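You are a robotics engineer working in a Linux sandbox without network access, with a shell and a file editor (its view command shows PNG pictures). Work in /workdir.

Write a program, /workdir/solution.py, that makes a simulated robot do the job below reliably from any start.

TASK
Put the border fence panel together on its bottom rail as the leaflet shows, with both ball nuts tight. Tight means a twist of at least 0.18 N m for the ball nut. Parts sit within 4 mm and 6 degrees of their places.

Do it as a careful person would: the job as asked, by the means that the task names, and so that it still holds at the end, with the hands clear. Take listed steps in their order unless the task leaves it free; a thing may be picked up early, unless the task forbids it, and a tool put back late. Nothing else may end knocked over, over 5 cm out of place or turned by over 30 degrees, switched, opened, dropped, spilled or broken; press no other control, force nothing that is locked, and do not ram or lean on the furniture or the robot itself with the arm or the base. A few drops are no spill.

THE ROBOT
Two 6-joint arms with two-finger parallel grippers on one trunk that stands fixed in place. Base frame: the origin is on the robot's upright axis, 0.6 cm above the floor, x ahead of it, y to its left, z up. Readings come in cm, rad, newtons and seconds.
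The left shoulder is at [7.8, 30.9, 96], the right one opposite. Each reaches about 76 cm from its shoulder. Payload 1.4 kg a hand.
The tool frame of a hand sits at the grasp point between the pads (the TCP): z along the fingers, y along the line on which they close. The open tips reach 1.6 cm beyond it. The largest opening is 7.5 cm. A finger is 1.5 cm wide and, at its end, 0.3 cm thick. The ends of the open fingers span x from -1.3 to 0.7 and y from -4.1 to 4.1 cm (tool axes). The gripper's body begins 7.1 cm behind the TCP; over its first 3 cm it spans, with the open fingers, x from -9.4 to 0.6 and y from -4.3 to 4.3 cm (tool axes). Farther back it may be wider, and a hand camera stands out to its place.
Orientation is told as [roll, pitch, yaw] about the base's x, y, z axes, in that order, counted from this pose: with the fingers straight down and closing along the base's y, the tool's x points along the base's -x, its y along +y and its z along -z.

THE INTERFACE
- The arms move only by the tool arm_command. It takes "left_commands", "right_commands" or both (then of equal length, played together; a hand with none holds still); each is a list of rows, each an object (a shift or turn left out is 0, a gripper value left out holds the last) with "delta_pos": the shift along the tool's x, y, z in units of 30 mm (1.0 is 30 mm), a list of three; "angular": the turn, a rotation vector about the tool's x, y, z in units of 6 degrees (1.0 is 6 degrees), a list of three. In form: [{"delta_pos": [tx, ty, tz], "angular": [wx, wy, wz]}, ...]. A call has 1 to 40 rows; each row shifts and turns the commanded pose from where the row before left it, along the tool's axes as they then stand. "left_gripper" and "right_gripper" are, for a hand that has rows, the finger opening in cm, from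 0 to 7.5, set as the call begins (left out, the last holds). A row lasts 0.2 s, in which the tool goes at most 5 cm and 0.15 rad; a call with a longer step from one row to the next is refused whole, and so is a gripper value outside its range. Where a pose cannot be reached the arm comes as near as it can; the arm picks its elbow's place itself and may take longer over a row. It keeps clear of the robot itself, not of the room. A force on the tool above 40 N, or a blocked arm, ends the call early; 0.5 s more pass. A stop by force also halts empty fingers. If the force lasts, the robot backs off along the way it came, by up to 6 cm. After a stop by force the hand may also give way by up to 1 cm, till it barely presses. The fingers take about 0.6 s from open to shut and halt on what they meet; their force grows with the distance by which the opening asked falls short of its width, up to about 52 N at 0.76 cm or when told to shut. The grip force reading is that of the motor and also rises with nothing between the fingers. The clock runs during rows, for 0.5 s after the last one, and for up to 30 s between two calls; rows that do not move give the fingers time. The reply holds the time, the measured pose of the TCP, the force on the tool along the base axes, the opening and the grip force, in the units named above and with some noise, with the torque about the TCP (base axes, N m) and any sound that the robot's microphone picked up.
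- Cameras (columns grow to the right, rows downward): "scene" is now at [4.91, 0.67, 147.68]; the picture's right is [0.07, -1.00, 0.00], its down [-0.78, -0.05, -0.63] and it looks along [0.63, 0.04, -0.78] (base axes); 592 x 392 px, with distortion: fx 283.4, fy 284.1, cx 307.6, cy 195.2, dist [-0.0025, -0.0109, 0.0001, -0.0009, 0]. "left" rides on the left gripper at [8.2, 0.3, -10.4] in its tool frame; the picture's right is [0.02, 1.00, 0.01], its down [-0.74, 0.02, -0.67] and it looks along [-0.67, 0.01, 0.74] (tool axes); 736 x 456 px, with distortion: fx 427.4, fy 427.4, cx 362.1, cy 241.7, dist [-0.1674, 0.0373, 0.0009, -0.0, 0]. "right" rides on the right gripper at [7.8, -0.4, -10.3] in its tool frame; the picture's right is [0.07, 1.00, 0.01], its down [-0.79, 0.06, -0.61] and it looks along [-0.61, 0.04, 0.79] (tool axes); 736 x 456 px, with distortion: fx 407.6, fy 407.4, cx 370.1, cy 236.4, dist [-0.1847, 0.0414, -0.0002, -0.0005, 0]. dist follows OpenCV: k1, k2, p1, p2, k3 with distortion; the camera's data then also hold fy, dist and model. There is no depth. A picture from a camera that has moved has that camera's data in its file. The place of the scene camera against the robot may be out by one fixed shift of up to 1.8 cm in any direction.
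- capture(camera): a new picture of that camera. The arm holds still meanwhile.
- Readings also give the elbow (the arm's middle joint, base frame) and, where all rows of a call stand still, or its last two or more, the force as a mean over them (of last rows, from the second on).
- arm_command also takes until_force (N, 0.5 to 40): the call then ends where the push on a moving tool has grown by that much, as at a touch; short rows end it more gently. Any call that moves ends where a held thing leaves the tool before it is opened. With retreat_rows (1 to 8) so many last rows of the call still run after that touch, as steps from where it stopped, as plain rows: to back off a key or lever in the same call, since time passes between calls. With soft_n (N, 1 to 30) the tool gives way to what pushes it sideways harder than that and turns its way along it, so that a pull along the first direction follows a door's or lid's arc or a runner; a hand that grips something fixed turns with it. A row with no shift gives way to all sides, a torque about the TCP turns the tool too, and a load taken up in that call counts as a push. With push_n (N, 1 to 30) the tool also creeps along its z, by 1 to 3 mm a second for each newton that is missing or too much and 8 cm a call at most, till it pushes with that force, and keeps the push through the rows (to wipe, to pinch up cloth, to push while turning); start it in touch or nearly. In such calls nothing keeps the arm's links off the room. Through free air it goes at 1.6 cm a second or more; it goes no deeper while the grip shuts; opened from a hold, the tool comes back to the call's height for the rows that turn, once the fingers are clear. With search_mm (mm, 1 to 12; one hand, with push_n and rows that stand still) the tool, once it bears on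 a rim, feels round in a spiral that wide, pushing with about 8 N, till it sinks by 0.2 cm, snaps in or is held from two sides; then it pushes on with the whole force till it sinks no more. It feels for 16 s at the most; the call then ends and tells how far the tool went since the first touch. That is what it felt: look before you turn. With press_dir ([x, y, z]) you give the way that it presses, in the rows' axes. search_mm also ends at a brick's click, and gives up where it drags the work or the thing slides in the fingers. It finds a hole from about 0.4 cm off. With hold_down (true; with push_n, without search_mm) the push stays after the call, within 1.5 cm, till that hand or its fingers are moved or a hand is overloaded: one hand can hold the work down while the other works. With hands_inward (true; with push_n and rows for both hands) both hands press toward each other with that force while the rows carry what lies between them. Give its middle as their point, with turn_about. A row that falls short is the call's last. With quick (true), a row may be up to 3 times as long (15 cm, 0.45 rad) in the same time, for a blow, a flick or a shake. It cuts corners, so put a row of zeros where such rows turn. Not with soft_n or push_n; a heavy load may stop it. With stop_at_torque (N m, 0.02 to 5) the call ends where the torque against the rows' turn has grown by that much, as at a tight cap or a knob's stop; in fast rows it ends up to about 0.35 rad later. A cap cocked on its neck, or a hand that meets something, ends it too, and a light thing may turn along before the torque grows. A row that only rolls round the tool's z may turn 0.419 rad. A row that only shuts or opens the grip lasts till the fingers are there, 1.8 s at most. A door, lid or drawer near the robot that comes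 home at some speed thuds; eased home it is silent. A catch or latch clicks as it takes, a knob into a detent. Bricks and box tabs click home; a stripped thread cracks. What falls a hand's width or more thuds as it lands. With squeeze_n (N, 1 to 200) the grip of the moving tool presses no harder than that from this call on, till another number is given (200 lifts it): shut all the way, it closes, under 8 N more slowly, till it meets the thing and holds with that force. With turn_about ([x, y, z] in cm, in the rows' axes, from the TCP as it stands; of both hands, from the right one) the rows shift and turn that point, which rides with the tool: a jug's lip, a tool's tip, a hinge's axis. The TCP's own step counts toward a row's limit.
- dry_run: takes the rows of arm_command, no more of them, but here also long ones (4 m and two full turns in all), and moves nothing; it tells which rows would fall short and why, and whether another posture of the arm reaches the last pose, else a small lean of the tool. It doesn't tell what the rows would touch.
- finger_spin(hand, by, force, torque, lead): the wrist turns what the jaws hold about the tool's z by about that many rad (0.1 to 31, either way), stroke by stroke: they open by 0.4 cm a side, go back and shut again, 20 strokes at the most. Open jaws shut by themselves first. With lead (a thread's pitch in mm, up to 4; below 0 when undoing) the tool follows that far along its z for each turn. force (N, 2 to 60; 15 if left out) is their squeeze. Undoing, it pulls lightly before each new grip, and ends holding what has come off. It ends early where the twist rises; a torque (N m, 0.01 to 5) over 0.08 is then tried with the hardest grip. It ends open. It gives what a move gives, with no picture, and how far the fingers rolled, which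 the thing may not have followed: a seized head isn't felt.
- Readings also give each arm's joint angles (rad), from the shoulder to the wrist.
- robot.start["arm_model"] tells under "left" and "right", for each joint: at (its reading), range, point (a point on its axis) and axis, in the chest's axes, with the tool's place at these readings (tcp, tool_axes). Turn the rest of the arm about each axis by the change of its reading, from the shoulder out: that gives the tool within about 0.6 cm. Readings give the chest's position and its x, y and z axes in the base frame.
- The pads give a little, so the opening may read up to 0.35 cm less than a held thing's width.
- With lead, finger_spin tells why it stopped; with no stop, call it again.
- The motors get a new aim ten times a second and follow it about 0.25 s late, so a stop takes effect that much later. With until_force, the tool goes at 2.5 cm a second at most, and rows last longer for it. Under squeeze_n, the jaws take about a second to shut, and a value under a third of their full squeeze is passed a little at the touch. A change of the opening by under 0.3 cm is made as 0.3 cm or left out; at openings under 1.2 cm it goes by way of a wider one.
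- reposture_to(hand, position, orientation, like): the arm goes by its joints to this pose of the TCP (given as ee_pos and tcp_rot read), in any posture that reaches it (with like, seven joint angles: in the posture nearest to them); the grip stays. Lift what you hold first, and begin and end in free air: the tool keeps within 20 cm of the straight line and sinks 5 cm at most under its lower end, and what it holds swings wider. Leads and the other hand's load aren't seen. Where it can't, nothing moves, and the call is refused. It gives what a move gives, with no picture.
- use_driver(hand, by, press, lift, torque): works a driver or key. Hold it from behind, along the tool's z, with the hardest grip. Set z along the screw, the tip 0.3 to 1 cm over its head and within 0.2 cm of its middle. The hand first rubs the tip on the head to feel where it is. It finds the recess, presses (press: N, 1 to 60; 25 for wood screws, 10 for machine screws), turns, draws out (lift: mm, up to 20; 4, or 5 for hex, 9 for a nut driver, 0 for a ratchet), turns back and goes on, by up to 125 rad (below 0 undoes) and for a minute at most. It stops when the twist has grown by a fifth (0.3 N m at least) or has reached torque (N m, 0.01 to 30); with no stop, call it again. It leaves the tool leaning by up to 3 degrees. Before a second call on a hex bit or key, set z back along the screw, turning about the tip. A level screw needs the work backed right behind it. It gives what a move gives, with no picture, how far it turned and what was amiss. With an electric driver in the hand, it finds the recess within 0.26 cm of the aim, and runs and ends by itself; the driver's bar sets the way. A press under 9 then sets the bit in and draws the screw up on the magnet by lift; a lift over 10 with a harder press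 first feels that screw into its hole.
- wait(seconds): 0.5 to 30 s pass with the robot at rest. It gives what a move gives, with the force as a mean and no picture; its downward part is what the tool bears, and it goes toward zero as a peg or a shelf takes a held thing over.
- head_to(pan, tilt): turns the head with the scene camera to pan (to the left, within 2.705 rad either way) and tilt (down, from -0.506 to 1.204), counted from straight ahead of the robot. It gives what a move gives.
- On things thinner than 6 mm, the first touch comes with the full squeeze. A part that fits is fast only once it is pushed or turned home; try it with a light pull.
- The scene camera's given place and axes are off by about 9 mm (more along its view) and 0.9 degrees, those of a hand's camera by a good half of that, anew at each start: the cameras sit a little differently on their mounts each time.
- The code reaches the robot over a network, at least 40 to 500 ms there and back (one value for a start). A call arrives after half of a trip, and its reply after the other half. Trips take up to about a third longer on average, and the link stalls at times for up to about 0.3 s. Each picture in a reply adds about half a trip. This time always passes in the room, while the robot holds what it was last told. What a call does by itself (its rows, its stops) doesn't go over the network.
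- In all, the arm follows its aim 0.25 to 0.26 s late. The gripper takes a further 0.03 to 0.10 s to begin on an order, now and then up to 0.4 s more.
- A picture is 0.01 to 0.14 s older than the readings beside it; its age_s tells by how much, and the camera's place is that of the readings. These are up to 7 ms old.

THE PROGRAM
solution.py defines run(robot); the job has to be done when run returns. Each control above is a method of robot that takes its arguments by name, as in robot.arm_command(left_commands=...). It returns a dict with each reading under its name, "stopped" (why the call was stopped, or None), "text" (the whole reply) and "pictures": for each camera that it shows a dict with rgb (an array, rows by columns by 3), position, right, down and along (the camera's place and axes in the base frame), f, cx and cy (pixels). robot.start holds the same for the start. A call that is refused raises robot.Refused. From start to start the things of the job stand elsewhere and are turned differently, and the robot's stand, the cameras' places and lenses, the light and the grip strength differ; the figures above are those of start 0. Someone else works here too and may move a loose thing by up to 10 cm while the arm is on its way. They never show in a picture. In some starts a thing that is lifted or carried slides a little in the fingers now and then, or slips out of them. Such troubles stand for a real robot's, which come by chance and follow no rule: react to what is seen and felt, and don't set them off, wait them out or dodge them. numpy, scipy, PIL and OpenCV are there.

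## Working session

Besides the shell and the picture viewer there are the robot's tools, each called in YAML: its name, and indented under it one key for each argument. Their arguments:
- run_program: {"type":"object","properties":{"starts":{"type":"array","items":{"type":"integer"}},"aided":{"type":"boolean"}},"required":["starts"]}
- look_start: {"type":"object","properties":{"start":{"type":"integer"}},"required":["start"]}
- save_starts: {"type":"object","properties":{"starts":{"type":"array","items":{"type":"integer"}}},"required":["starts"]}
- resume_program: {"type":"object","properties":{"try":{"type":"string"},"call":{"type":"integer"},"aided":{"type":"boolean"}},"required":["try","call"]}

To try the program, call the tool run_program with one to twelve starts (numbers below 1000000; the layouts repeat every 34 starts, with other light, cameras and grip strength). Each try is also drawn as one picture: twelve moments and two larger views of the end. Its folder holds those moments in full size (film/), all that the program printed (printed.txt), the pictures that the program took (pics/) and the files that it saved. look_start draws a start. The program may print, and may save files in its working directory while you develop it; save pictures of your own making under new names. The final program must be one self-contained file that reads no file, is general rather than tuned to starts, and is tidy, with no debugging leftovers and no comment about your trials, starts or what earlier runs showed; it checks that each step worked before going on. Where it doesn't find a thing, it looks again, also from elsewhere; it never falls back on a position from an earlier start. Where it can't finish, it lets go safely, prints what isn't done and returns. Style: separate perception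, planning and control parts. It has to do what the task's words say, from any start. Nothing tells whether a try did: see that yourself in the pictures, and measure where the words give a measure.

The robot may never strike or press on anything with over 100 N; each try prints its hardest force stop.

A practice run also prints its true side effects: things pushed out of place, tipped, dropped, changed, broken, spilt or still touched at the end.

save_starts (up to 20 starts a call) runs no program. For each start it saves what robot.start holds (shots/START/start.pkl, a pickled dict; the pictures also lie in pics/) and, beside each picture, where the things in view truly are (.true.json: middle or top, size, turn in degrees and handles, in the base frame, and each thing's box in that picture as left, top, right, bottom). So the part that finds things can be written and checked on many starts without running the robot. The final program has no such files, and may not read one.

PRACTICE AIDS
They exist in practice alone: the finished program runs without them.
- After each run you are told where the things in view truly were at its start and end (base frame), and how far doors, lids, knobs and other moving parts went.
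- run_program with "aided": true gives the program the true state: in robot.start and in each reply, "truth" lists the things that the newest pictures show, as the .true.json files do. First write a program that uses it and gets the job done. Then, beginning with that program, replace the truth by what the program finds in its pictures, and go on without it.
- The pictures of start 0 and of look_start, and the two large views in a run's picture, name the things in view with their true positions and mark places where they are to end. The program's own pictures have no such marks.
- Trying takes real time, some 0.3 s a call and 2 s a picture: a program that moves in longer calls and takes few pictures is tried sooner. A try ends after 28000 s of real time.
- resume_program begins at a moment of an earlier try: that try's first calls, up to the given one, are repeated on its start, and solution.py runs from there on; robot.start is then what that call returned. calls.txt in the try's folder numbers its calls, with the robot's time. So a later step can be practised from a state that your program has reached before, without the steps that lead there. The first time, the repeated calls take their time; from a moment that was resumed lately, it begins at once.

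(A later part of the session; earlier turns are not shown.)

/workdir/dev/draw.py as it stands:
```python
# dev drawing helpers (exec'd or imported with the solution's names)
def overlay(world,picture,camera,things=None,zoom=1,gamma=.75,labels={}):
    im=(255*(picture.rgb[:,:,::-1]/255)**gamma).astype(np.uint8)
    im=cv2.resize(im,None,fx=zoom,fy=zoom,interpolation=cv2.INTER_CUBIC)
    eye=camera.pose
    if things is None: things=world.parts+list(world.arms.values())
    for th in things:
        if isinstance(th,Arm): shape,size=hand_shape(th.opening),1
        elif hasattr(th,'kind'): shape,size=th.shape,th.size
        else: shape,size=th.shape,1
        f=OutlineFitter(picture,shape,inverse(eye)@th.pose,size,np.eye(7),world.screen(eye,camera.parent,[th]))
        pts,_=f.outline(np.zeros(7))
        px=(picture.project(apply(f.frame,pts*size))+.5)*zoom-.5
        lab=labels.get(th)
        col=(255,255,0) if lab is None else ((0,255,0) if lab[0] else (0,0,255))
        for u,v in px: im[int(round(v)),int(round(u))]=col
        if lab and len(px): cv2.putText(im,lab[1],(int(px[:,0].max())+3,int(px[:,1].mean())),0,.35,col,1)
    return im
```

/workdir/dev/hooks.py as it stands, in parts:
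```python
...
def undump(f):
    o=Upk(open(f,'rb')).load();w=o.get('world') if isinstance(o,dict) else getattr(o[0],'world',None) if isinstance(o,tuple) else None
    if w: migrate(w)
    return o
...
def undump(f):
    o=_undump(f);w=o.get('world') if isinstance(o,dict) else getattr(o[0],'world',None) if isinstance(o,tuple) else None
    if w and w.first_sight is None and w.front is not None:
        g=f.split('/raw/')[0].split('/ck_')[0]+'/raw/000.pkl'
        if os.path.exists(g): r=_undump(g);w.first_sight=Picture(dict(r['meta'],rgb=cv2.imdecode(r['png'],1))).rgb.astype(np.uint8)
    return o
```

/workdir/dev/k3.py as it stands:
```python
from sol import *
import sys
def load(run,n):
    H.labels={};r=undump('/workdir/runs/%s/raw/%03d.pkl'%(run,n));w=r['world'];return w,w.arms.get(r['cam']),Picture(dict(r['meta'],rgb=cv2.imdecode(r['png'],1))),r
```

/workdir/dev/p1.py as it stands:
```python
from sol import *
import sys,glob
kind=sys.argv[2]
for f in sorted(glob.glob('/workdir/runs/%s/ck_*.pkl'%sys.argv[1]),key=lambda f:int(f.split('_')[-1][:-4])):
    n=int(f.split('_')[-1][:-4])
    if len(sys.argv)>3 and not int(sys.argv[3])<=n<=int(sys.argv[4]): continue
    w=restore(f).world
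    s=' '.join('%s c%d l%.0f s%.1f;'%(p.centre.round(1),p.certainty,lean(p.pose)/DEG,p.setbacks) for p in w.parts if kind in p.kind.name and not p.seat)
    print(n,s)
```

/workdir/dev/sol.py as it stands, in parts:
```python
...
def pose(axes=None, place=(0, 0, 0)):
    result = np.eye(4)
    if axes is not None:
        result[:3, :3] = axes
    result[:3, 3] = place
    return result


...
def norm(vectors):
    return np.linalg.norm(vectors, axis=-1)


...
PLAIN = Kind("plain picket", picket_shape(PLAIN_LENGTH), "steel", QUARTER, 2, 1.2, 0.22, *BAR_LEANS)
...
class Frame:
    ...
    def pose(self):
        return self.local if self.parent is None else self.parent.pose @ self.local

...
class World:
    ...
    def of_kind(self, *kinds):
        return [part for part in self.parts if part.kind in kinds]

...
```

```bash
cd /workdir/dev; python3 sh2.py 2 700 058_start107:80o 058_start107:81o 058_start107:84o 058_start107:85 >/dev/null; grep -n "def is_gone" -A28 src/40_finder.py; grep -n "def lose" -A22 src/30_belief.py; grep -n "def is_locked" -A8 src/30_belief.py
```

```text
232:    def is_gone(self, part, mask=True):
233-        """Whether the picture clearly shows that nothing of the kind is where the part should be."""
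234-        is_near = not self.is_close or norm(part.centre - self.camera.pose[:3, 3]) < CLOSE_VIEW
235-        return is_near and self.share_in_view(part) > 0.8 and self.share_on_material(part, mask) < 0.15
236-
237-    def block_flaw(self, part, fit):
238-        """What a rack's fit loses in merit if its blocks do not look redder than its board."""
239-        if part.kind is not RACK:
240-            return 0
241-        rows = [(0, RACK_TOP), (RACK_DEPTH, RACK_TOP), (-6, BOARD_THICKNESS), (-9, BOARD_THICKNESS)]
242-        points = np.array([(x, y, z) for y, z in rows for x in np.linspace(-6.5, 6.5, 20)])
243-        red, green, _ = self.picture.rgb[self.cells(apply(part.pose @ from_twist(fit.change), points * part.size))].T
244-        blocks, board = np.percentile(((red - green) / (red + green + 1)).reshape(2, -1), 70, axis=1)
245-        return np.clip(0.3 - 5 * (blocks - board), 0, 0.3)
246-
247-    def has_room(self, guess, centre, others):
248-        """Whether a thing with this middle keeps out of the other parts, and out of the rack's blocks."""
249-        if is_fallen_bar(guess.kind, guess.place):
250-            return all(norm(centre - other.centre) > 1.2 for other in others)
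251-        for rack in self.world.of_kind(RACK):
252-            spot, boxes = apply(inverse(rack.pose), centre)[:2] / rack.size, rack.shape.boxes[1:, :, :2]
253-            if guess.holder is not rack and ((boxes[:, 0] < spot) & (spot < boxes[:, 1])).all(axis=1).any():
254-                return False
255-        return all(norm((centre - other.centre)[:2]) > 0.42 * (guess.kind.width + other.kind.width) for other in others)
256-
257-    def oddness(self, guess):
258-        """How unusual it is for a thing of its kind to rest so."""
259-        kind, leaning = guess.kind, lean(guess.place)
260-        oddness = int(guess.holder is self.world.rail)
446:    def lose(self, part):
447-        """The part is no longer where it was; it is to be looked for near there, and at its haunts on the panel."""
448-        self.clue = part.centre
449-        places = part.haunts if part.is_held else [part.pose]
450-        self.hunches += [(part.kind, place) for place in places if self.is_on_panel(apply(place, part.shape.centre))]
451-        self.forget(part)
452-
453-    def screen(self, eye, owner, ignore=()):
454-        """What may block the view from the pose 'eye' of a camera on the arm 'owner'."""
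455-        to_eye = inverse(eye)
456-        solids = [(to_eye @ part.pose, part.shape.slabs[int(part.kind is RACK):] * part.size, 0.06)
457-                  for part in self.parts if part not in ignore and part.kind is not BOARD]
458-        solids.append((to_eye, ROBOT_BODY.slabs[:1], 0.0))
459-        spheres = [np.zeros((0, 4))]
460-        for arm in self.arms.values():
461-            hand = inverse(arm.camera.local) if arm is owner else to_eye @ arm.pose
462-            if arm not in ignore:
463-                solids.append((hand, hand_shape(arm.opening).slabs, 0.1 if arm is owner else 0.3))
464-            if arm is not owner:
465-                centres, radii = arm.spheres(arm.joints, arm.opening)
466-                spheres.append(np.c_[apply(to_eye, centres), radii + 0.3][radii > 0.78])
467-        return Screen(solids, np.vstack(spheres))
468-
107:    def is_locked(self):
108-        """Whether it is kept in its seat by a part fitted later, or by its own thread."""
109-        keepers = {SHOE: (PLAIN, TWISTED), TOP_RAIL: (NUT,), **dict.fromkeys(BARS, (TOP_RAIL,))}.get(self.kind, ())
110-        seats = [other.seat for other in self.world.of_kind(*keepers) if other.seat and self.seat]
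111-        return self.is_tight or any(self.kind is not SHOE or seat.x == self.seat.x for seat in seats)
112-
113-    def upset(self, far):
114-        """Admits that it may have slid in the fingers, or been pushed along the bench, by about so far.
115-        A small part may also turn in the fingers, or lean on the edge of a board."""
```

View /workdir/tmp/a.png

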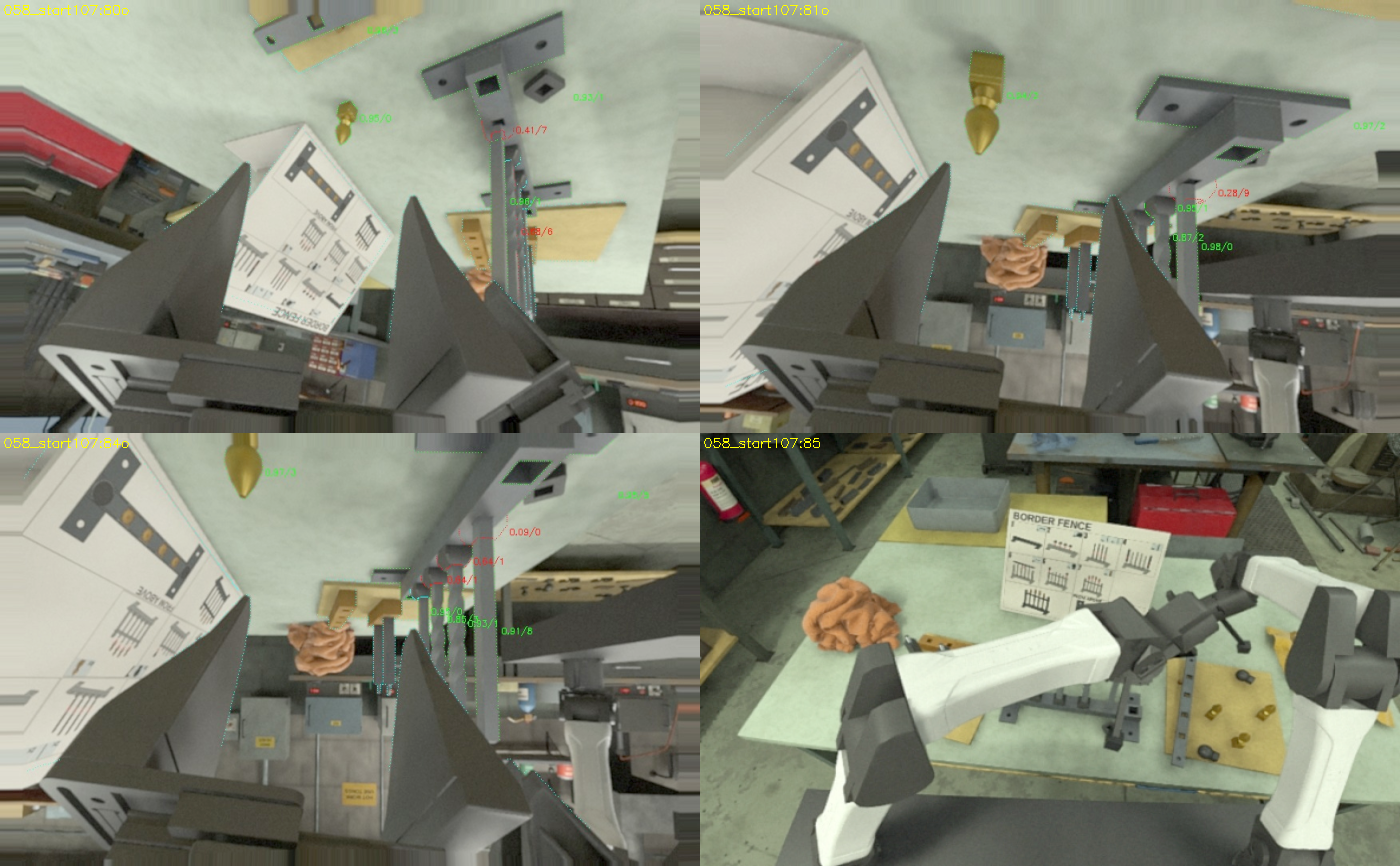

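```bash
cd /workdir/dev; cat p2.py | head -40; python3 p1.py 058_start107 shoe 150 360 2>&1 | tail -20 | cut -c1-250
```

```text
# p2.py run x y z [max] [from] [to]: crops of all pictures showing a world point -> tmp/a.png
from k3 import *
import glob
run=sys.argv[1];P=np.array(list(map(float,sys.argv[2:5])));mx=int(sys.argv[5]) if len(sys.argv)>5 else 24
a,b=(int(sys.argv[6]),int(sys.argv[7])) if len(sys.argv)>7 else (0,9999)
ims=[]
for n in range(a,min(b+1,len(glob.glob('/workdir/runs/%s/raw/*.pkl'%run)))):
    if not os.path.exists('/workdir/runs/%s/raw/%03d.pkl'%(run,n)): continue
    r=undump('/workdir/runs/%s/raw/%03d.pkl'%(run,n));w=r['world']
    if not w or r['cam']=='scene': continue
    arm=w.arms[r['cam']];eye=arm.camera.pose;d=norm(P-eye[:3,3])
    if d>55 or not w.in_view(arm.lens,eye,arm,P[None],[p for p in w.parts if norm(p.centre-P)<3])[0]: continue
    im=Picture(dict(r['meta'],rgb=cv2.imdecode(r['png'],1))).rgb[...,::-1].clip(0,255).astype(np.uint8);u,v=arm.lens.project(apply(inverse(eye),P[None]))[0];s=200/(420*11/d)
    im=cv2.warpAffine(np.ascontiguousarray(im),np.array([[s,0,100-s*u],[0,s,100-s*v]]),(200,200),flags=cv2.INTER_CUBIC);im=(255*(im/255)**.75).astype(np.uint8)
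    cv2.putText(im,'%d%s %.0f'%(n,r['cam'][0],d),(3,14),0,.45,(0,255,255),1);ims.append((d,n,im))
print(len(ims));ims=[i[2] for i in ims];ims=[ims[int(i)] for i in np.unique(np.linspace(0,len(ims)-1,mx).astype(int))]
while len(ims)%6: ims.append(ims[0]*0)
cv2.imwrite('/workdir/tmp/a.png',np.vstack([np.hstack(ims[i:i+6]) for i in range(0,len(ims),6)]))
150 [60.   4.5 78.5] c2 l1 s0.0;
162 
173 
180 
211 
226 
240 
260 
275 
294 
309 
319 
331 
358 
```

```bash
cd /workdir/dev; cat hooks.py | head -150
```

```text
# dev hooks: logging, overlays, checkpoints. Exec'd inside the solution's namespace.
import pickle,time,os,copy
np.set_printoptions(precision=2,suppress=True,linewidth=200)
exec(open('/workdir/dev/draw.py').read());exec(open('/workdir/dev/lay.py').read())
class H: calls=0;t=0;n=0;truth=[];labels={};world=None;shot=None;verbose=False;t0=time.time();pic=None;cam=None;reply=None
def log(*a):
    if '/runs/' not in os.getcwd(): return print(*a)
    with open('log.txt','a') as f: print('[%d %.0f]'%(H.calls,H.t),*a,file=f)
ALLK={k.name:k for k in list(globals().values()) if isinstance(k,Kind)}
ALLS=[s for st in LEAFLET_STEPS for s in st]
class Pk(pickle.Pickler):
    def persistent_id(s,o):
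        if isinstance(o,Kind): return o.name
        if isinstance(o,Spy): return '@robot'
        if isinstance(o,Seat): return ALLS.index(o)
        if isinstance(o,Picture): return ('@pic',o.meta)
class Upk(pickle.Unpickler):
    def persistent_load(s,i):
        if isinstance(i,int): return ALLS[i]
        if isinstance(i,tuple): m=dict(i[1]);m['rgb']=np.zeros(m['shape'],np.uint8);return Picture(m)
        return getattr(H,'robot',None) if i=='@robot' else ALLK[i]
def dump(o,f):
    with open(f,'wb') as h: Pk(h).dump(o)
def migrate(w):
    if hasattr(w,'clutter'): w.cloth=np.array([(lo[0]+1.2,y,w.bench) for lo,hi in w.clutter for y in np.arange(lo[1]+.5,hi[1],2.5)]).reshape(-1,3);del w.clutter
    for a in w.arms.values():
        if len(a.errors)==5:
            at=a.slot.start+24;C=np.insert(np.insert(w.covariance,[at]*6,0,0),[at]*6,0,1);C[at:at+6,at:at+6]=np.eye(6)*.03**2;w.covariance=C;a.errors=np.insert(a.errors,4,0,0)
            for m in w.members:
                if m.slot.start>a.slot.start: m.slot=slice(m.slot.start+6,m.slot.stop+6)
            a.slot=slice(a.slot.start,a.slot.stop+6)
def undump(f):
    o=Upk(open(f,'rb')).load();w=o.get('world') if isinstance(o,dict) else getattr(o[0],'world',None) if isinstance(o,tuple) else None
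    if w: migrate(w)
    return o
_pi=Picture.__init__
def _pinit(s,shot): _pi(s,shot);s.meta={k:v for k,v in shot.items() if k!='rgb'};s.meta['shape']=shot['rgb'].shape
Picture.__init__=_pinit
def flush_overlay():
    if H.pic is not None and H.world is not None:
        im=overlay(H.world,H.pic,H.cam,labels=H.labels,zoom=1 if H.pic.rgb.shape[1]>700 else 2)
        cv2.imwrite('p%03d_%d%s.jpg'%(H.n-1,H.calls,H.name[0]),im,[1,92])
        inn=''
        if H.name!='scene' and H.world.rail and getattr(H,'rel',None) is not None: inn='d%.2f/%.2f'%(norm((inverse(H.world.rail.pose)@H.world.arms[H.name].pose)[:3,3]-H.rel[0]),H.rel[1])
        log('pic',H.n-1,H.name,inn,' '.join('%s%s:%s'%('' if v[0] else '!',k.kind.name.replace('picket ','').replace('bud ','').replace('ball ','').replace('end ','')[:2] if hasattr(k,'kind') else 'hand',v[1]) for k,v in H.labels.items() if k in H.world.members))
    H.pic=None;H.labels={}
class Spy:
    def __init__(s,r): s.r=r;s.start=r.start;s.Refused=r.Refused;H.robot=s;H.truth=r.start.get('truth') or []
    def __getattr__(s,name):
        def f(**kw):
            flush_overlay();H.calls+=1
            try: r=getattr(s.r,name)(**kw)
            except s.Refused as e: log('REFUSED',e);raise
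            H.t=r.get('time',H.t);H.reply=r
            if r.get('truth'): H.truth=r['truth']
            if name=='capture':
                sh=r['pictures'][kw['camera']];H.name=kw['camera'];os.makedirs('raw',exist_ok=True);H.rel=None
                if H.name!='scene' and H.world and H.world.rail: a=H.world.arms[H.name];H.rel=(inverse(H.world.rail.pose)@a.pose)[:3,3],np.trace(H.world.doubt(a,H.world.rail,a.pose[:3,3]))**.5
                dump(dict(meta={k:v for k,v in sh.items() if k!='rgb'},png=cv2.imencode('.jpg',sh['rgb'],[1,97,cv2.IMWRITE_JPEG_SAMPLING_FACTOR,cv2.IMWRITE_JPEG_SAMPLING_FACTOR_444])[1],world=H.world,truth=H.truth,cam=kw['camera']),'raw/%03d.pkl'%H.n);H.n+=1
            else:
                extra=[l for l in r['text'].split('head pan')[-1].split('\n')[1:] if l.strip() and not l.strip().startswith(('truth','stops so'))]
                extra+=[l for l in r['text'].split('\n') if 'out of reach' in l]
                if r.get('stopped') or extra: log('!!',name,r.get('stopped'),' | '.join(extra)[:400])
            return r
        return f
_m=World.match
def _match(s,picture,camera,thing,*a,**k):
    f=_m(s,picture,camera,thing,*a,**k);H.pic,H.cam,H.world=picture,camera,s
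    if f: H.labels[thing]=(False,'%.2f/%.0f'%(f.support,f.surprise));f.thing=thing
    return f
World.match=_match
_a=World.accept
def _accept(s,f): _a(s,f);H.labels[f.thing]=(True,'%.2f/%.0f'%(f.support,f.surprise))
World.accept=_accept
_s=Driver.settle
def _settle(s,arm,tool,point,tol,*a,**k):
    c=H.calls;rid=apply(inverse(arm.pose),point);e0=apply(tool,rid)-point;r=_s(s,arm,tool,point,tol,*a,**k)
    log('   settle',H.calls-c,'%.2f'%r,e0,'->',apply(tool,rid)-apply(arm.pose,rid),'F',arm.force);return r
Driver.settle=_settle
_p=Driver.play
def _play(s,arm,*a,**k):
    r=_p(s,arm,*a,**k)
    with open('joints.txt','a') as f: print(H.calls,'%.1f'%H.t,arm.name,arm.load.kind.name.replace(' ','_') if arm.load else '-',arm.opening,*['%.4f'%x for x in np.r_[arm.joints,arm.command-arm.joints,s.trails[arm].ways,arm.force,arm.moment]],file=f)
    return r
Driver.play=_play
def true_of(part):
    c=[t for t in H.truth if t['name']==part.kind.name]
    return min(c,key=lambda t:norm(np.array(t['centre'])-part.centre),default=None)
def rel_truth(part):
    t,r=true_of(part),true_of(part.world.rail)
    if not t or not r: return 'no truth'
    yaw=wrap(r['yaw']*DEG+QUARTER,np.pi)-QUARTER;R=shift(*r['centre'][:2],r['foot_top_z'][0])@turn(Z,yaw);k=r['size'][0]/32
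    return 'true %s yaw %.0f tilt %s | believed %s yaw %.1f lean %.1f'%(apply(inverse(R),t['centre'])/k,wrap(t['yaw']*DEG-yaw,QUARTER)/DEG,t['tilt'],apply(inverse(part.world.rail.pose),part.centre)/part.world.size,wrap(heading(part.pose)-heading(part.world.rail.pose),QUARTER)/DEG,lean(part.pose)/DEG)
def checkpoint(obj,tag):
    flush_overlay();dump((obj,H.calls,H.n),'ck_%d.pkl'%H.calls);log('CHECKPOINT',tag,'real %.0fs'%(time.time()-H.t0))
def restore(f):
    obj,H.calls,H.n=undump(f)
    for p in obj.world.parts:
        if p.seat: p.seat=next(s for s in ALLS if s.kind is p.kind and s.x==p.seat.x)
    obj.may_skip=getattr(obj,"may_skip",False);obj.world.has_seen_pickets=True;return obj

def audit(w,tr):
    r=[t for t in tr if t['name']=='bottom rail'][0];yaw=wrap(r['yaw']*DEG+QUARTER,np.pi)-QUARTER
    T=shift(*r['centre'][:2],r['foot_top_z'][0])@turn(Z,yaw)@inverse(w.rail.pose);out=[];used=set();worst=0
    for t in tr:
        p=min(w.of_kind(BOTTOM_RAIL,*LOOSE_KINDS),key=lambda p:norm(apply(T,p.centre)-t['centre']));dd=norm(apply(T,p.centre)-t['centre'])
        if dd>2: out.append('MISS %s %s'%(t['name'],np.round(t['centre'][:2])));continue
        used.add(p);worst=max(worst,dd);dy=wrap(heading(T@p.pose)-t['yaw']*DEG,p.kind.period)/DEG
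        if p.kind.name!=t['name']: out.append('%s as %s'%(t['name'],p.kind.name+'?'*(2-p.certainty)))
        elif abs(lean(p.pose)/DEG-t['tilt'])>6 or abs(dy)>8 or p.certainty<2: out.append('%s%s lean %.0f/%s dyaw %.0f'%(t['name'],'?'*(2-p.certainty),lean(p.pose)/DEG,t['tilt'],dy))
    out+=['+%s%s%s %.0f'%(p.kind.name.split()[-1],'?'*(2-p.certainty),p.centre[:2].round(),lean(p.pose)/DEG) for p in w.parts if p not in used and p.kind not in FIXTURES]
    return 'k %.3f/%.3f worst %.1f; '%(w.size,r['size'][0]/32,worst)+'; '.join(out)
def start_no(): return int(os.getcwd().split('start')[-1].split('_')[0])
_undump=undump
def undump(f):
    o=_undump(f);w=o.get('world') if isinstance(o,dict) else getattr(o[0],'world',None) if isinstance(o,tuple) else None
    if w and w.first_sight is None and w.front is not None:
        g=f.split('/raw/')[0].split('/ck_')[0]+'/raw/000.pkl'
        if os.path.exists(g): r=_undump(g);w.first_sight=Picture(dict(r['meta'],rgb=cv2.imdecode(r['png'],1))).rgb.astype(np.uint8)
    return o
```

```bash
cd /workdir/dev; cat > r1.py <<'E'
# r1.py run from to: truth of shoes per picture
from k3 import *
import glob
run=sys.argv[1];last=None
for n in range(int(sys.argv[2]),int(sys.argv[3])):
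    r=undump('/workdir/runs/%s/raw/%03d.pkl'%(run,n))
    s=sorted([tuple(np.round(t['centre'],0)) for t in r['truth'] if t['name']=='picket shoe' and t['centre'][1]<-5])
    if s and s!=last: print(n,r['cam'],[list(map(float,x)) for x in s]);last=s
E
OMP_NUM_THREADS=1 python3 r1.py 058_start107 30 86; cd ../runs/058_start107; grep -E " pic (3[6-9]|4[0-9]) " log.txt | cut -c1-160; cd ..; for r in 056_*; do grep -E " pic [0-9]+ (left|right)" $r/log.txt | grep -oE '!sh:0\.[0-4][0-9]' | tr '\n' ' ' | sed 's/!sh://g'; echo; done
```

```text
34 left [[40.0, -6.0, 79.0]]
36 left [[39.0, -6.0, 79.0]]
40 right [[39.0, -12.0, 80.0], [39.0, -6.0, 79.0]]
42 right [[39.0, -12.0, 79.0], [39.0, -6.0, 79.0]]
79 left [[34.0, -12.0, 75.0], [39.0, -6.0, 79.0]]
[137 319] pic 36 left d0.04/0.25 bo:0.97/1 sh:0.81/1 ba:0.82/4 pu:0.96/1 sh:0.85/1 pl:1.00/0 sh:0.92/3 fi:0.99/0 sh:0.74/4 fi:0.84/3
[138 319] pic 37 scene  !bo:0.94/7 !ba:0.58/6 !bo:0.94/1 !pu:0.88/14 !po:0.07/0 !po:0.51/0 !pl:0.74/1 !tw:0.91/1 !tw:0.92/1 !pl:0.97/0 !sh:0.86/0 !fi:0.89/1 !nu
[142 332] pic 38 right d0.09/0.26 sh:0.87/2 ba:0.90/3 !tw:0.55/1 !tw:0.46/1 pl:0.83/2
[150 342] pic 39 right d0.05/0.22 sh:0.83/1 ba:0.86/2 !tw:0.59/4 !pl:0.68/1
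[154 349] pic 40 right d0.09/0.18 bo:0.91/2 sh:0.95/0 pu:0.99/3 sh:0.99/5 pl:0.98/0 sh:0.92/2 fi:0.84/0 sh:0.99/1
[157 358] pic 41 left d0.08/0.17 bo:0.96/1 sh:0.85/0 pu:0.93/1 sh:0.79/3 sh:0.86/1 fi:0.86/1 sh:0.94/4
[162 365] pic 42 right d0.04/0.26 bo:0.94/1 sh:0.85/1 pu:0.93/3 sh:1.00/1 pl:0.92/1 sh:0.77/14 fi:0.93/1 sh:0.78/1
[163 365] pic 43 scene  !bo:0.94/3 !ba:0.93/0 !bo:0.86/0 !pu:0.87/1 !pl:0.42/0 !pl:0.97/0 !fi:0.80/1 !nu:0.95/1
[166 376] pic 44 left d0.05/0.19 pl:0.95/2 ba:0.86/3 po:0.76/1 po:0.98/5 tw:0.89/4 tw:0.80/2 pl:0.90/4
[173 387] pic 45 left d0.04/0.18 pl:0.97/0 tw:0.88/3 tw:0.78/1 pl:0.95/1
[181 405] pic 46 scene  !bo:0.96/6 !ba:0.63/0 !bo:0.93/0 !pu:0.88/12 !po:0.98/1 !fi:0.81/0 !fi:0.89/0 !nu:0.96/1 !nu:0.98/1 !fi:0.92/0 !fi:0.91/1 !pl:0.70/1
[183 411] pic 47 scene  !bo:0.97/6 !ba:0.78/0 !bo:0.93/1 !pu:0.90/11 !po:0.92/2 !po:0.87/1 !tw:0.95/1 !tw:0.90/4 !pl:0.97/0 !fi:0.81/0 !fi:0.89/1 !nu:0.96/1 !nu
[186 418] pic 48 left d0.05/0.15 ba:0.73/3 po:0.84/1 po:0.93/5 tw:0.84/3 !tw:0.62/1
[189 425] pic 49 right d0.04/0.16 bo:0.89/2 !sh:0.67/3 !sh:0.69/7 sh:0.91/7 fi:0.98/0
0.43 0.33 0.30 0.46 0.36 0.47 
0.46 0.44 0.44 
0.47 0.21 0.34 0.16 0.31 0.16 0.16 
0.49 0.44 0.40 0.24 0.27 0.49 0.28 0.42 0.24 0.32 0.33 
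0.47 0.49 0.34 0.20 0.30 0.31 
0.31 0.40 0.42 0.35 0.33 0.43 0.41 0.44 0.44 0.37 0.32 0.30 0.46 
0.35 0.09 0.49 0.35 0.27 0.42 0.42 0.49 0.26 0.38 0.46 
0.24 0.44 
0.47 0.39 0.40 
0.45 0.48 
0.47 0.22 0.40 0.27 0.38 0.46 0.37 
0.47 0.35 0.46 
```

```bash
cd /workdir/dev; cat > r1.py <<'E'
# r1.py run from to: truth of shoes per picture
from k3 import *
import glob
run=sys.argv[1];last=None
for n in range(int(sys.argv[2]),int(sys.argv[3])):
    r=undump('/workdir/runs/%s/raw/%03d.pkl'%(run,n))
    s=sorted([tuple(np.round(t['centre'],1)) for t in r['truth'] if t['name']=='picket shoe' and t['centre'][1]<-9])
    if s: print(n,r['cam'],[list(map(float,x)) for x in s],end='; ');last=s
E
OMP_NUM_THREADS=1 python3 r1.py 058_start107 41 82; cd ../runs/058_start107;  awk -F'[][ ]' '$2>=319 && $2<=335' log.txt | cut -c1-160; cd /workdir/dev; ./J 058_start107 328 338 | cut -c1-200
```

```text
41 left [[38.7, -11.5, 79.6]]; 42 right [[38.7, -11.5, 78.8]]; 43 scene [[38.7, -11.5, 78.8]]; 44 left [[38.7, -11.5, 78.8]]; 45 left [[38.7, -11.5, 78.8]]; 46 scene [[38.7, -11.5, 78.8]]; 47 scene [[38.7, -11.5, 78.8]]; 48 left [[38.7, -11.5, 78.8]]; 49 right [[38.7, -11.5, 78.8]]; 50 scene [[38.7, -11.5, 78.8]]; 51 right [[38.7, -11.5, 78.8]]; 52 left [[38.7, -11.5, 78.8]]; 53 left [[38.7, -11.5, 78.8]]; 54 left [[38.7, -11.5, 78.8]]; 55 left [[38.7, -11.5, 78.8]]; 56 left [[38.7, -11.5, 78.8]]; 57 right [[38.7, -11.5, 78.8]]; 58 left [[38.7, -11.5, 78.8]]; 59 scene [[38.7, -11.5, 78.8]]; 60 left [[38.7, -11.5, 78.8]]; 61 left [[38.7, -11.5, 78.8]]; 62 left [[38.7, -11.5, 78.8]]; 63 right [[38.7, -11.5, 78.8]]; 64 left [[38.7, -11.5, 78.8]]; 65 scene [[38.7, -11.5, 78.8]]; 66 left [[38.7, -11.5, 78.8]]; 67 left [[38.7, -11.5, 78.8]]; 68 left [[38.7, -11.5, 78.8]]; 69 right [[38.7, -11.5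, 78.8]]; 70 left [[38.7, -11.5, 78.8]]; 71 scene [[38.7, -11.5, 78.8]]; 72 left [[38.7, -11.5, 78.8]]; 73 left [[38.7, -11.5, 78.8]]; 74 left [[38.7, -11.5, 78.8]]; 75 left [[38.7, -11.5, 78.8]]; 76 scene [[38.7, -11.5, 78.8]]; 77 left [[38.7, -11.5, 78.8]]; 78 left [[38.7, -11.5, 78.8]]; 79 left [[34.0, -11.8, 75.2]]; 80 right [[34.0, -11.8, 75.2]]; 81 right [[34.0, -11.8, 75.2]]; [319 677] PUT plain picket None true [-55.71  -9.77   9.79] yaw -17 tilt 180 | believed [-55.79  -9.8    9.79] yaw -17.0 lean 0.0
[319 677] pic 75 left d0.03/0.18 bo:0.99/1 pl:0.99/1 po:0.92/6
[319 677] CHECKPOINT  real 1069s
[320 677] MOVE plain picket left [37.82 52.85 84.14] cost 0.4 hold [ 0.26  0.   14.18] tilt 40 open 2.8 8.4
[320 677] pic 76 scene  !bo:0.97/5 !ba:0.71/1 !bo:0.83/2 !pu:0.90/10 !po:0.91/2 !po:0.76/3 !fi:0.90/1 !nu:0.95/1 !nu:0.96/1 !fi:0.92/0 !fi:0.90/1 !pl:0.92/2
[323 688]    settle 0 0.71 [-0.04 -0.09 -0.16] -> [-0.04 -0.09 -0.16] F [ 0.21  1.15 -1.42]
[323 688] pic 77 left d0.02/0.17 bo:0.94/1 pl:0.95/5 po:0.87/2
[325 692]    settle 1 0.46 [ 0.01 -0.09 -0.11] -> [-0.01 -0.05 -0.03] F [0.5 1.  0.5]
[331 700] pic 78 left d0.02/0.16 bo:0.91/1 pl:0.93/2 po:0.93/3
[331 700] CHECKPOINT  real 1096s
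[331 700] MOVE plain picket left [37.58 53.   91.28] cost 0.3 hold [ 0.13 -0.   14.17] tilt 40 open 2.4 8.4
[335 713] pic 79 left d0.01/0.15 !bo:0.74/71 pl:0.92/0 pu:0.98/1 tw:0.84/2 tw:0.89/5 fi:0.96/1
328 l 1.14 0.783 0.306 0.262 0.723 -0.604 1.180 | 2 -19 -22 7 -8 -4 | F 3 2 -3
329 l 1.17 0.776 0.261 0.095 0.939 -0.601 1.173 | -2 -20 -22 2 -26 0 | F -0 -0 -5
330 l 1.17 0.777 0.261 0.094 0.939 -0.601 1.173 | -3 -20 -21 1 -26 -2 | F -0 0 -4
332 r 7.46 -0.904 -0.454 0.154 1.097 0.002 0.005 | 0 -3 -13 12 -7 2 | F 2 0 -2
333 l 1.14 -1.005 0.727 -0.659 1.007 0.520 -0.688 | -7 1 -15 -3 15 -4 | F 3 -5 1
334 l 1.14 -1.006 0.728 -0.658 1.007 0.520 -0.688 | -5 1 -13 -4 17 -5 | F 2 -1 -0
336 r 7.46 -0.144 0.046 0.198 1.005 0.312 -0.749 | 4 14 7 -9 3 -6 | F -0 1 1
337 r 7.46 -0.144 0.046 0.198 1.005 0.312 -0.749 | 3 12 8 -8 4 -6 | F -0 -1 1
```

```bash
cd /workdir/dev; cat > r2.py <<'E'
from k3 import *
run='058_start107'
for n in (77,78,79,80,81,82,83):
    r=undump('/workdir/runs/%s/raw/%03d.pkl'%(run,n));w=r['world']
    p=[p for p in w.of_kind(PLAIN) if not p.seat or p.seat.x>0][0]
    t=min([t for t in r['truth'] if t['name']=='plain picket'],key=lambda t:norm(np.array(t['centre'])-p.centre))
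    rt=[t for t in r['truth'] if t['name']=='bottom rail'][0]
    print(n,r['cam'],'bel',p.centre,'true',np.array(t['centre']),t['tilt'],'rail',w.rail.centre,np.array(rt['centre']),rt['yaw'],'R',w.arms['right'].pose[:3,3])
E
OMP_NUM_THREADS=1 python3 r2.py; grep -E "^ *(332|333|334)" ../runs/058_start107/calls.txt | cut -c1-200; ./J 058_start107 280 333 | grep " r " | cut -c1-200
```

```text
77 left bel [37.82 52.85 84.14] true [37.9 52.8 84.1] 180 rail [39.68 -3.25 76.23] [39.8 -3.2 76.2] -98.0 R [ 40.78 -21.63  89.93]
78 left bel [37.7  52.9  91.27] true [37.8 53.  86.1] 179 rail [39.68 -3.25 76.23] [39.8 -3.2 76.2] -98.0 R [ 40.78 -21.63  89.93]
79 left bel [ 38.69 -11.07  92.73] true [ 39.  -11.1  87.7] 179 rail [39.68 -3.25 76.23] [39.8 -3.2 76.2] -98.0 R [ 20.64 -50.91 113.23]
80 right bel [ 38.74 -11.09  92.74] true [ 39.  -11.1  87.7] 179 rail [39.69 -3.26 76.23] [39.8 -3.2 76.2] -98.0 R [ 38.7  -32.82  98.88]
81 right bel [ 38.84 -11.05  89.74] true [ 39.  -11.1  87.7] 179 rail [39.68 -3.26 76.24] [39.8 -3.2 76.2] -98.0 R [ 50.9  -24.51  84.62]
82 left bel [ 38.49 -11.49  88.43] true [ 38.6 -11.5  87.1] 180 rail [39.69 -3.25 76.23] [39.8 -3.2 76.2] -98.0 R [ 50.85 -24.51  84.62]
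83 left bel [ 38.62 -11.59  86.71] true [ 38.6 -11.5  85.2] 180 rail [39.69 -3.25 76.23] [39.8 -3.2 76.2] -98.0 R [ 50.84 -24.52  84.63]
332 704.3 s arm_command
333 712.0 s arm_command
334 713.0 s arm_command
280 r 7.46 0.172 0.338 0.180 0.855 0.234 -0.403 | 2 11 10 -8 1 -6 | F -3 -0 0
281 r 7.46 0.172 0.338 0.180 0.855 0.234 -0.403 | 3 12 10 -7 3 -6 | F -1 -1 1
332 r 7.46 -0.904 -0.454 0.154 1.097 0.002 0.005 | 0 -3 -13 12 -7 2 | F 2 0 -2
```

```bash
cd /workdir/dev; cat src/50_plan.py src/60_driver.py
```

```text
# =============================================================================
# Planning: room to move, and paths through it
# =============================================================================

JOINT_LEVERS = np.array([55, 50, 40, 25, 22, 12])
TRAVEL_MARGIN = 2.4


def cargo_spheres(kind, size, in_tool):
    """Rows of x, y, z and radius that cover a part which has this pose in the tool."""
    spheres = []
    for low, high in kind.shape.boxes * size:
        half = (high - low) / 2
        radius = 0.95 * norm(np.sort(half)[:2])
        reach = np.eye(3)[half.argmax()] * max(half.max() - 0.7 * radius, 0)
        for share in np.linspace(-1, 1, int(1.5 * norm(reach) / radius) + 2):
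            spheres.append((*apply(in_tool, (low + high) / 2 + share * reach), radius))
    return np.array(spheres)


class Room:
    """What one arm has to keep clear of, now or when some more seats are filled.
    Each box has a factor on the margin that it needs. Till all pickets have been seen, their whole row is shunned."""

    def __init__(self, world, arm, without=(), partner=True, filled=()):
        self.arm = arm
        boxes = [(np.eye(4), (-50, -150, 0), (200, 150, world.bench), 0.35)]
        boxes += [(np.eye(4), low, high, 1.5) for low, high in ROBOT_BODY.boxes]
        small_parts = [part for part in world.of_kind(*SMALL_KINDS) if part.certainty]
        boxes += [(world.table.pose, *box, 0.5) for box in world.cloth_boxes(small_parts)]
        for seat in filled:
            boxes += [(world.on_rail(seat.x, seat.z), *box, 1.0) for box in seat.kind.shape.boxes * world.size]
        if arm and not world.has_seen_pickets:
            boxes += [(rack.pose, (-11, RACK_DEPTH - 4, 0), (11, RACK_DEPTH + 4, 22), 1.0) for rack in world.of_kind(RACK)]
        for part in world.parts:
            if part not in without and part.parent is not arm:
                for low, high in part.shape.boxes * part.size:
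                    is_support = part.kind is BOTTOM_RAIL or (part.kind in (RACK, BOARD) and low[2] == 0)
                    boxes.append((part.pose, low, high, 0.35 if is_support else 1.0))
        frames, lows, highs, cares = (np.array(column, np.float32) for column in zip(*boxes))
        to_local = inverse(frames @ shift(*(lows + highs).T / 2)).astype(np.float32)
        self.to_local, self.halves, self.cares = to_local[:, :3], (highs - lows)[..., None] / 2, cares[:, None]
        self.is_flat = (highs - lows)[:, :2].min(axis=1) > 12
        self.balls = np.array([(6, 30 * side, z, 6.0) for side in SIDES.values() for z in (88, 94)])
        if partner:
            self.add_arm(world.other(arm))

    def add_arm(self, arm, lowered=0):
        self.balls = np.r_[self.balls, np.column_stack(arm.spheres(arm.joints, arm.opening)) - (0, 0, lowered, 0)]

    def box_distances(self, points):
        """Rows: boxes. Columns: points."""
        local = self.to_local @ np.vstack([points.T, np.ones(len(points))]).astype(np.float32)
        outside = np.maximum(np.abs(local, out=local) - self.halves, 0, out=local)
        return np.sqrt(np.einsum("bin,bin->bn", outside, outside))

    def gaps(self, points, radii, least_care=0.0):
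        """The clearance of each sphere, divided by the factor of what is nearest."""
        to_boxes = (self.box_distances(points) - radii) / np.maximum(self.cares, least_care)
        to_balls = (cdist(points, self.balls[:, :3]) - self.balls[:, 3]).min(axis=1) - radii
        return np.minimum(to_boxes.min(axis=0), to_balls / 2)

    def ease(self, joints, opening, cargo=None, travelling=False):
        """For each row of joint angles, the clearance as a share of the margin that is wanted."""
        if len(joints) > 60:
            return np.concatenate([self.ease(some, opening, cargo, travelling) for some in np.array_split(joints, 2)])
        centres, radii = self.arm.spheres(joints, opening, cargo)
        first = len(LINK_SPHERES)
        gaps = self.gaps(centres.reshape(-1, 3), np.tile(radii, len(joints)), 0.8 * travelling).reshape(len(joints), -1)
        own = (norm(centres[:, first:, None] - centres[:, None, :4]) - radii[:4]).min(axis=2) - radii[first:]
        gaps[:, first:] = np.minimum(gaps[:, first:], own)
        if travelling:
            return np.minimum(gaps[:, 2:].min(axis=1) / TRAVEL_MARGIN, 0.15 + self.leeway(joints, opening) / 2)
        wanted = np.minimum(0.4 + 0.08 * norm(centres[0] - self.arm.links(joints[0])[6, :3, 3]) - 0.04 * opening, 2.0)
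        return np.minimum((gaps / wanted)[:, 2:].min(axis=1), self.leeway(joints, opening) / 2)

    def leeway(self, joints, opening):
        """How much nearer to its plate the robot lets the hand come, which it judges by its own readings."""
        spheres, (low, high) = guard_spheres(opening, self.arm.camera.local), ROBOT_BODY.boxes[0]
        centres = (self.arm.nominal_foot @ forward(joints)[:, None] @ shift(*spheres[:, :3].T))[..., :3, 3]
        return (norm(np.maximum(low - centres, centres - high).clip(min=0)) - spheres[:, 3]).min(axis=1)


class PathFinder:
    """Bidirectional random trees in joint space. Long parts are carried nearly level."""

    def __init__(self, world, arm, goal, demand=1.0):
        self.arm, self.room, self.demand = arm, Room(world, arm), demand
        self.ends = np.array([arm.joints, goal])
        self.cargo = self.upright = None
        if arm.load:
            in_tool = arm.load.local
            self.cargo = cargo_spheres(arm.load.kind, world.size, in_tool)
            if arm.load.kind in (*BARS, TOP_RAIL):
                self.upright = in_tool[:3, 2]
                self.most_lean = self.leans(self.ends).max() + 0.4
        self.end_ease = self.room.ease(self.ends, arm.opening, self.cargo, True)
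        self.least_room = min(0.03, self.arm.joint_room(self.ends).min() - 0.001)

    def leans(self, joints):
        return np.arccos(np.clip(self.arm.links(joints)[:, 6, 2, :3] @ self.upright, -1, 1))

    def allows(self, joints):
        good = self.arm.joint_room(joints) >= self.least_room
        if self.upright is not None:
            good &= self.leans(joints) < self.most_lean
        if good.any():
            from_ends = norm((joints[good, None] - self.ends) * JOINT_LEVERS)
            needed = np.minimum(1, (self.end_ease - 0.1 + 0.05 * self.demand * from_ends).min(axis=1))
            ease = self.room.ease(joints[good], self.arm.opening, self.cargo, True)
            good[good] = ease >= np.minimum(needed, needed * self.demand)
        return good

    def advance(self, start, goal):
        """The farthest allowed point on the straight way, and whether that is the goal."""
        way = np.linspace(start, goal, int(norm((goal - start) * JOINT_LEVERS) / 1.5) + 3)
        for first in range(1, len(way), 15):
            good = self.allows(way[first:first + 15])
            if not good.all():
                return way[max(first + good.argmin() - 2, 0)], False
        return goal, True

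    def shorten(self, path):
        for _ in range(2):
            rest = [point for a, b in zip(path, path[1:]) for point in np.linspace(a, b, 4)[1:]]
            path = path[:1]
            while rest:
                index = next((k for k in range(len(rest) - 1, 0, -1) if self.advance(path[-1], rest[k])[1]), 0)
                path, rest = path + [rest[index]], rest[index + 1:]
            path.reverse()
        return path

    def samples(self):
        """Joint angles to steer for: first straight up and back from either end, then anywhere round the direct way."""
        (start, goal), random = self.ends, np.random.default_rng()
        ups, backs = np.repeat([(3, 4), (5, 0), (0, 5), (9, 6), (13, 0)], 2, axis=0).T
        escapes = self.arm.solve(shift(z=ups) @ self.arm.links(self.ends)[:, 6:] @ shift(z=-backs))
        direct = start + random.uniform(-0.2, 1.2, (1500, 1)).clip(0, 1) * (goal - start)
        detours = random.normal(0, 1, direct.shape) * random.uniform(3, 22, (len(direct), 1)) / JOINT_LEVERS
        return np.r_[escapes.reshape(-1, 6), direct + detours]

    def find(self):
        """Joint angles from the present ones to the goal, or None."""
        start, goal = self.ends
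        if self.advance(start, goal)[1]:
            return [start, goal]
        trees = [[[start]], [[goal]]]
        batches = (batch[self.allows(batch)] for batch in np.array_split(self.samples(), 30))
        for count, sample in enumerate(itertools.islice(itertools.chain.from_iterable(batches), 200)):
            for tree in trees[::-1 if count % 2 else 1]:
                branch = min(tree, key=lambda each: norm((each[-1] - sample) * JOINT_LEVERS))
                sample, joined = self.advance(branch[-1], sample)
                tree.append(branch + [sample])
            if joined:
                return self.shorten(trees[0][-1] + trees[1][-1][-2::-1])
        return None


def plan_path(world, arm, goal):
    return PathFinder(world, arm, goal).find() or PathFinder(world, arm, goal, 0.5).find()


# =============================================================================
# Control: moving the arms
# =============================================================================

ROW_SHIFT, ROW_TURN, MOST_ROWS = 3.0, 6 * DEG, 40
FRICTION = np.array([0.005, 0.0045, 0.003, 0.005, 0.0075, 0.007])
FRICTION_UNDER_LOAD = np.array([0, 0.001, 0.0014, 0.003, 0.003, 0])
SMALLEST_STEP = np.array([0.0025, 0.004, 0.005, 0.006, 0.007, 0.006])
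STEP_NOISE = np.array([0.0012, 0.002, 0.0025, 0.0025, 0.0022, 0.0022])
TRAIL_NOISE = np.array([0.002, 0.004, 0.006, 0.004, 0.003, 0.003])
COMPLIANCE = 1 / np.array([80, 80, 80, 10, 10, 10])
JOINT_SETS = np.array(list(itertools.product((0, 1), repeat=6)))[1:]


class Setback(Exception):
    """A step did not work out; it may be tried again."""


def row_lengths(way):
    """The steps between joint angles, as shares of what one row can do."""
    rows = inverse(forward(way[:-1])) @ forward(way[1:])
    return np.maximum(norm(rows[:, :3, 3]) / 4, Rotation.from_matrix(rows[:, :3, :3]).magnitude() / 0.15)


class Trail:
    """Learns how far each joint rests behind its command, by friction and by a load. What is left
    over shows that the robot's commanded pose has drifted from the one reckoned here."""

    def __init__(self, arm):
        self.arm = arm
        self.gains = np.ones((6, 2))
        self.covariance = np.tile(np.diag(np.square([0.4, 0.3, 0.004])), (6, 1, 1))
        self.ways = np.zeros(6)

    def terms(self, joints, ways):
        borne, load = np.zeros(6), self.arm.load
        if load:
            links = link_frames(joints)
            centre = apply(links[6] @ load.local, load.shape.centre)
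            borne = joint_twists(links, shift(*centre))[2] * 0.0981 * load.kind.mass * load.world.size ** 3
        friction = FRICTION + FRICTION_UNDER_LOAD * np.abs(gravity_torques(joints) - borne)
        return np.c_[ways * friction, borne * COMPLIANCE]

    def lead(self, joints, ways):
        return (self.terms(joints, ways) * self.gains).sum(axis=1)

    def learn(self, moved):
        arm = self.arm
        terms = np.c_[self.terms(arm.joints, self.ways), np.ones(6)] * moved[:, None]
        cross = np.einsum("jab,jb->ja", self.covariance, terms)
        variance = (cross * terms).sum(axis=1) + TRAIL_NOISE ** 2
        miss = (arm.command - arm.joints - self.lead(arm.joints, self.ways)) / np.sqrt(variance)
        change = cross * (miss.clip(-3, 3) / np.sqrt(variance))[:, None]
        self.gains, arm.command = (self.gains + change[:, :2]).clip(0.3, 3.0), arm.command - change[:, 2]
        self.covariance -= cross[:, :, None] * cross[:, None] / variance[:, None, None]
        self.covariance += np.diag(np.square([0.03, 0.02, 0]))

    def admit_drift(self, spread):
        self.covariance[:, 2, 2] += spread ** 2


class Driver:
    """Turns wished poses into rows for the robot, and keeps the arms' readings fresh."""

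    def __init__(self, robot, world):
        self.robot, self.world = robot, world
        self.trails = {arm: Trail(arm) for arm in world.arms.values()}
        self.is_still = True

    def call(self, name, **arguments):
        try:
            reply = getattr(self.robot, name)(**arguments)
        except self.robot.Refused as refusal:
            raise Setback(f"{name} was refused: {refusal}") from refusal
        for arm in self.world.arms.values():
            arm.read(reply)
        return reply

    def play(self, arm, commands, opening=None, **options):
        """Plays joint commands, one to a row as far as a row goes. Tells whether all were carried out."""
        way = np.vstack([arm.command, commands])
        commands = [command for start, stop, length in zip(way, way[1:], row_lengths(way))
                    for command in np.linspace(start, stop, int(length / 0.97) + 2)[1:]]
        for first in range(0, len(commands), MOST_ROWS):
            some = commands[first:first + MOST_ROWS]
            tools = forward(np.vstack([arm.command, some]))
            steps = [to_twist(step) for step in inverse(tools[:-1]) @ tools[1:]]
            options[f"{arm.name}_commands"] = [
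                {"delta_pos": (step[:3] / ROW_SHIFT).tolist(), "angular": (step[3:] / ROW_TURN).tolist()}
                for step in steps]
            if opening is not None:
                options[f"{arm.name}_gripper"] = float(np.clip(opening, 0, FULL_OPENING))
            reply = self.call("arm_command", **options)
            self.is_still, arm.command = np.abs(some[-1] - arm.command).max() < 0.06, np.array(some[-1])
            self.trails[arm].admit_drift(0.0003 * np.sqrt(len(some)) + 0.001 * (opening is not None))
            if reply["stopped"] or "out of reach" in reply["text"]:
                arm.command = arm.joints
                self.trails[arm].admit_drift(0.01)
                return False
        return True

    def follow(self, arm, way, opening=None, free=True, strain=0.0, **options):
        """Leads the joints along a way, with commands that run ahead by what they trail and by the strain."""
        trail, at, commands = self.trails[arm], arm.joints, []
        turned_at = at
        for joints in way:
            moves = np.abs(joints - at) > 0.3 * SMALLEST_STEP
            ways = np.where(moves, np.sign(joints - at), trail.ways)
            turned_at = np.where(ways != trail.ways, at, turned_at)
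            trail.ways, at = ways, np.where(moves, joints, at)
            commands.append(joints + trail.lead(joints, ways))
        done = self.play(arm, np.add(commands, strain), opening, **options)
        if done and free:
            trail.learn((arm.joints - turned_at) * trail.ways > 0.003)
        return done

    def travel(self, arm, goal, opening=None):
        """Goes to the joint angles by a free path."""
        path = plan_path(self.world, arm, goal) if np.isfinite(goal).all() else None
        if path is None:
            raise Setback(f"the {arm.name} arm finds no way")
        way = []
        for start, stop in zip(path, path[1:]):
            for count in itertools.count(2):
                steps = np.minimum(np.minimum(np.arange(count) + 1, np.arange(count)[::-1] + 0.4) / 2.5, 1)
                leg = start + np.r_[0, np.cumsum(steps)][:, None] / steps.sum() * (stop - start)
                if row_lengths(leg).max() < 0.85:
                    break
            way += list(leg[1:])
        if not self.follow(arm, way, opening):
            raise Setback(f"the {arm.name} arm was stopped on its way")

    def glide(self, arm, tool, step=0.7, **options):
        """Goes straight to a tool pose."""
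        twist = to_twist(inverse(arm.pose) @ tool)
        count = int(max(norm(twist[:3]) / step, norm(twist[3:]) / 0.06)) + 2
        way = arm.solve(np.array([between(arm.pose, tool, share) for share in np.linspace(0, 1, count + 1)]))
        if arm.joint_room(way).min() < -0.02:
            raise Setback(f"the {arm.name} arm cannot reach that far")
        way += (arm.joints - way[0]) * np.linspace(1, 0, count + 1)[:, None]
        return self.follow(arm, way[1:], **options)

    def settle(self, arm, tool, point, tolerances, tries=8, free=True):
        """Nudges the joints till the tool has the pose, judged in world axes at a point riding on it.

        A joint that sticks moves only by jumps, so each nudge uses the set of
        joints that is likely to leave the least error.
        """
        trail, riding = self.trails[arm], apply(inverse(arm.pose), point)
        boost = np.zeros(6)
        if norm(apply(tool, riding) - point) > 0.8 or norm(to_twist(inverse(arm.pose) @ tool)[3:]) > 0.08:
            self.glide(arm, tool, free=free)
        for attempt in range(tries + 1):
            now = arm.pose
            miss = np.r_[apply(tool, riding) - apply(now, riding), to_twist(tool @ inverse(now))[3:]] / tolerances
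            if norm(miss) < 1 + 0.07 * attempt or attempt == tries:
                return norm(miss)
            twists = joint_twists(arm.links(arm.joints), shift(*apply(now, riding))) / np.array(tolerances)[:, None]
            chosen = twists * JOINT_SETS[:, None]
            steps = np.linalg.pinv(chosen) @ miss * JOINT_SETS
            steps = np.sign(steps) * np.clip(np.abs(steps), SMALLEST_STEP, 0.03)
            step = steps[np.argmin(norm(miss - steps @ twists.T) ** 2 + ((chosen * STEP_NOISE) ** 2).sum(axis=(1, 2)))]
            boost *= np.sign(step) == trail.ways
            trail.ways, before = np.where(step != 0, np.sign(step), trail.ways), arm.joints
            resting = np.clip(arm.command - before, trail.lead(before, -0.8), trail.lead(before, 0.8))
            command = before + np.where(step != 0, step + trail.lead(before, trail.ways) + boost * trail.ways, resting)
            self.play(arm, [(arm.command + command) / 2, command] if norm(step) > 0.02 else [command])
            moved = (arm.joints - before) * np.sign(step) > 0.0015
            boost = np.where(moved, 0, np.minimum(boost + 0.4 * np.abs(step), 0.015))
            if free:
                trail.learn(moved)

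    def press(self, arm, tools, point, forces):
        """Goes through the tool poses in its reach, while a point riding on the tool pushes with these forces (N)."""
        riding, way = apply(inverse(arm.pose), point), arm.solve(tools)
        reached = arm.joint_room(way) > -0.02
        if reached.mean() < 0.6:
            raise Setback(f"the {arm.name} arm cannot reach that far")
        way, tools, forces = way[reached], tools[reached], np.broadcast_to(forces, (len(way), 3))[reached]
        levers = np.array([joint_twists(arm.links(joints), shift(*apply(tool, riding)))[:3] / 100
                           for joints, tool in zip(way, tools)])
        torques = (levers * forces[..., None]).sum(axis=1)
        self.follow(arm, way, free=False, strain=torques * COMPLIANCE)

    def relax(self, arm):
        """Stops pushing and bearing: the hand gives way to what it holds."""
        for _ in range(3):
            friction = self.trails[arm].lead(arm.joints, 1) - self.trails[arm].lead(arm.joints, 0)
            if (np.abs(arm.command - arm.joints) < 0.008 + friction).all():
                break
            self.play(arm, [(arm.command + arm.joints) / 2, arm.joints])

    def rest(self, arm):
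        """After a long move the joints creep on for a moment."""
        if not self.is_still:
            self.play(arm, [arm.command])

    def grip(self, arm, opening, **options):
        """Sets the fingers and waits till they are at rest."""
        self.play(arm, [arm.command], opening, **options)
        for _ in range(3):
            before = arm.opening
            if opening and abs(before - opening) < 0.3:
                break
            self.play(arm, [arm.command])
            if abs(arm.opening - before) < 0.03:
                break
```

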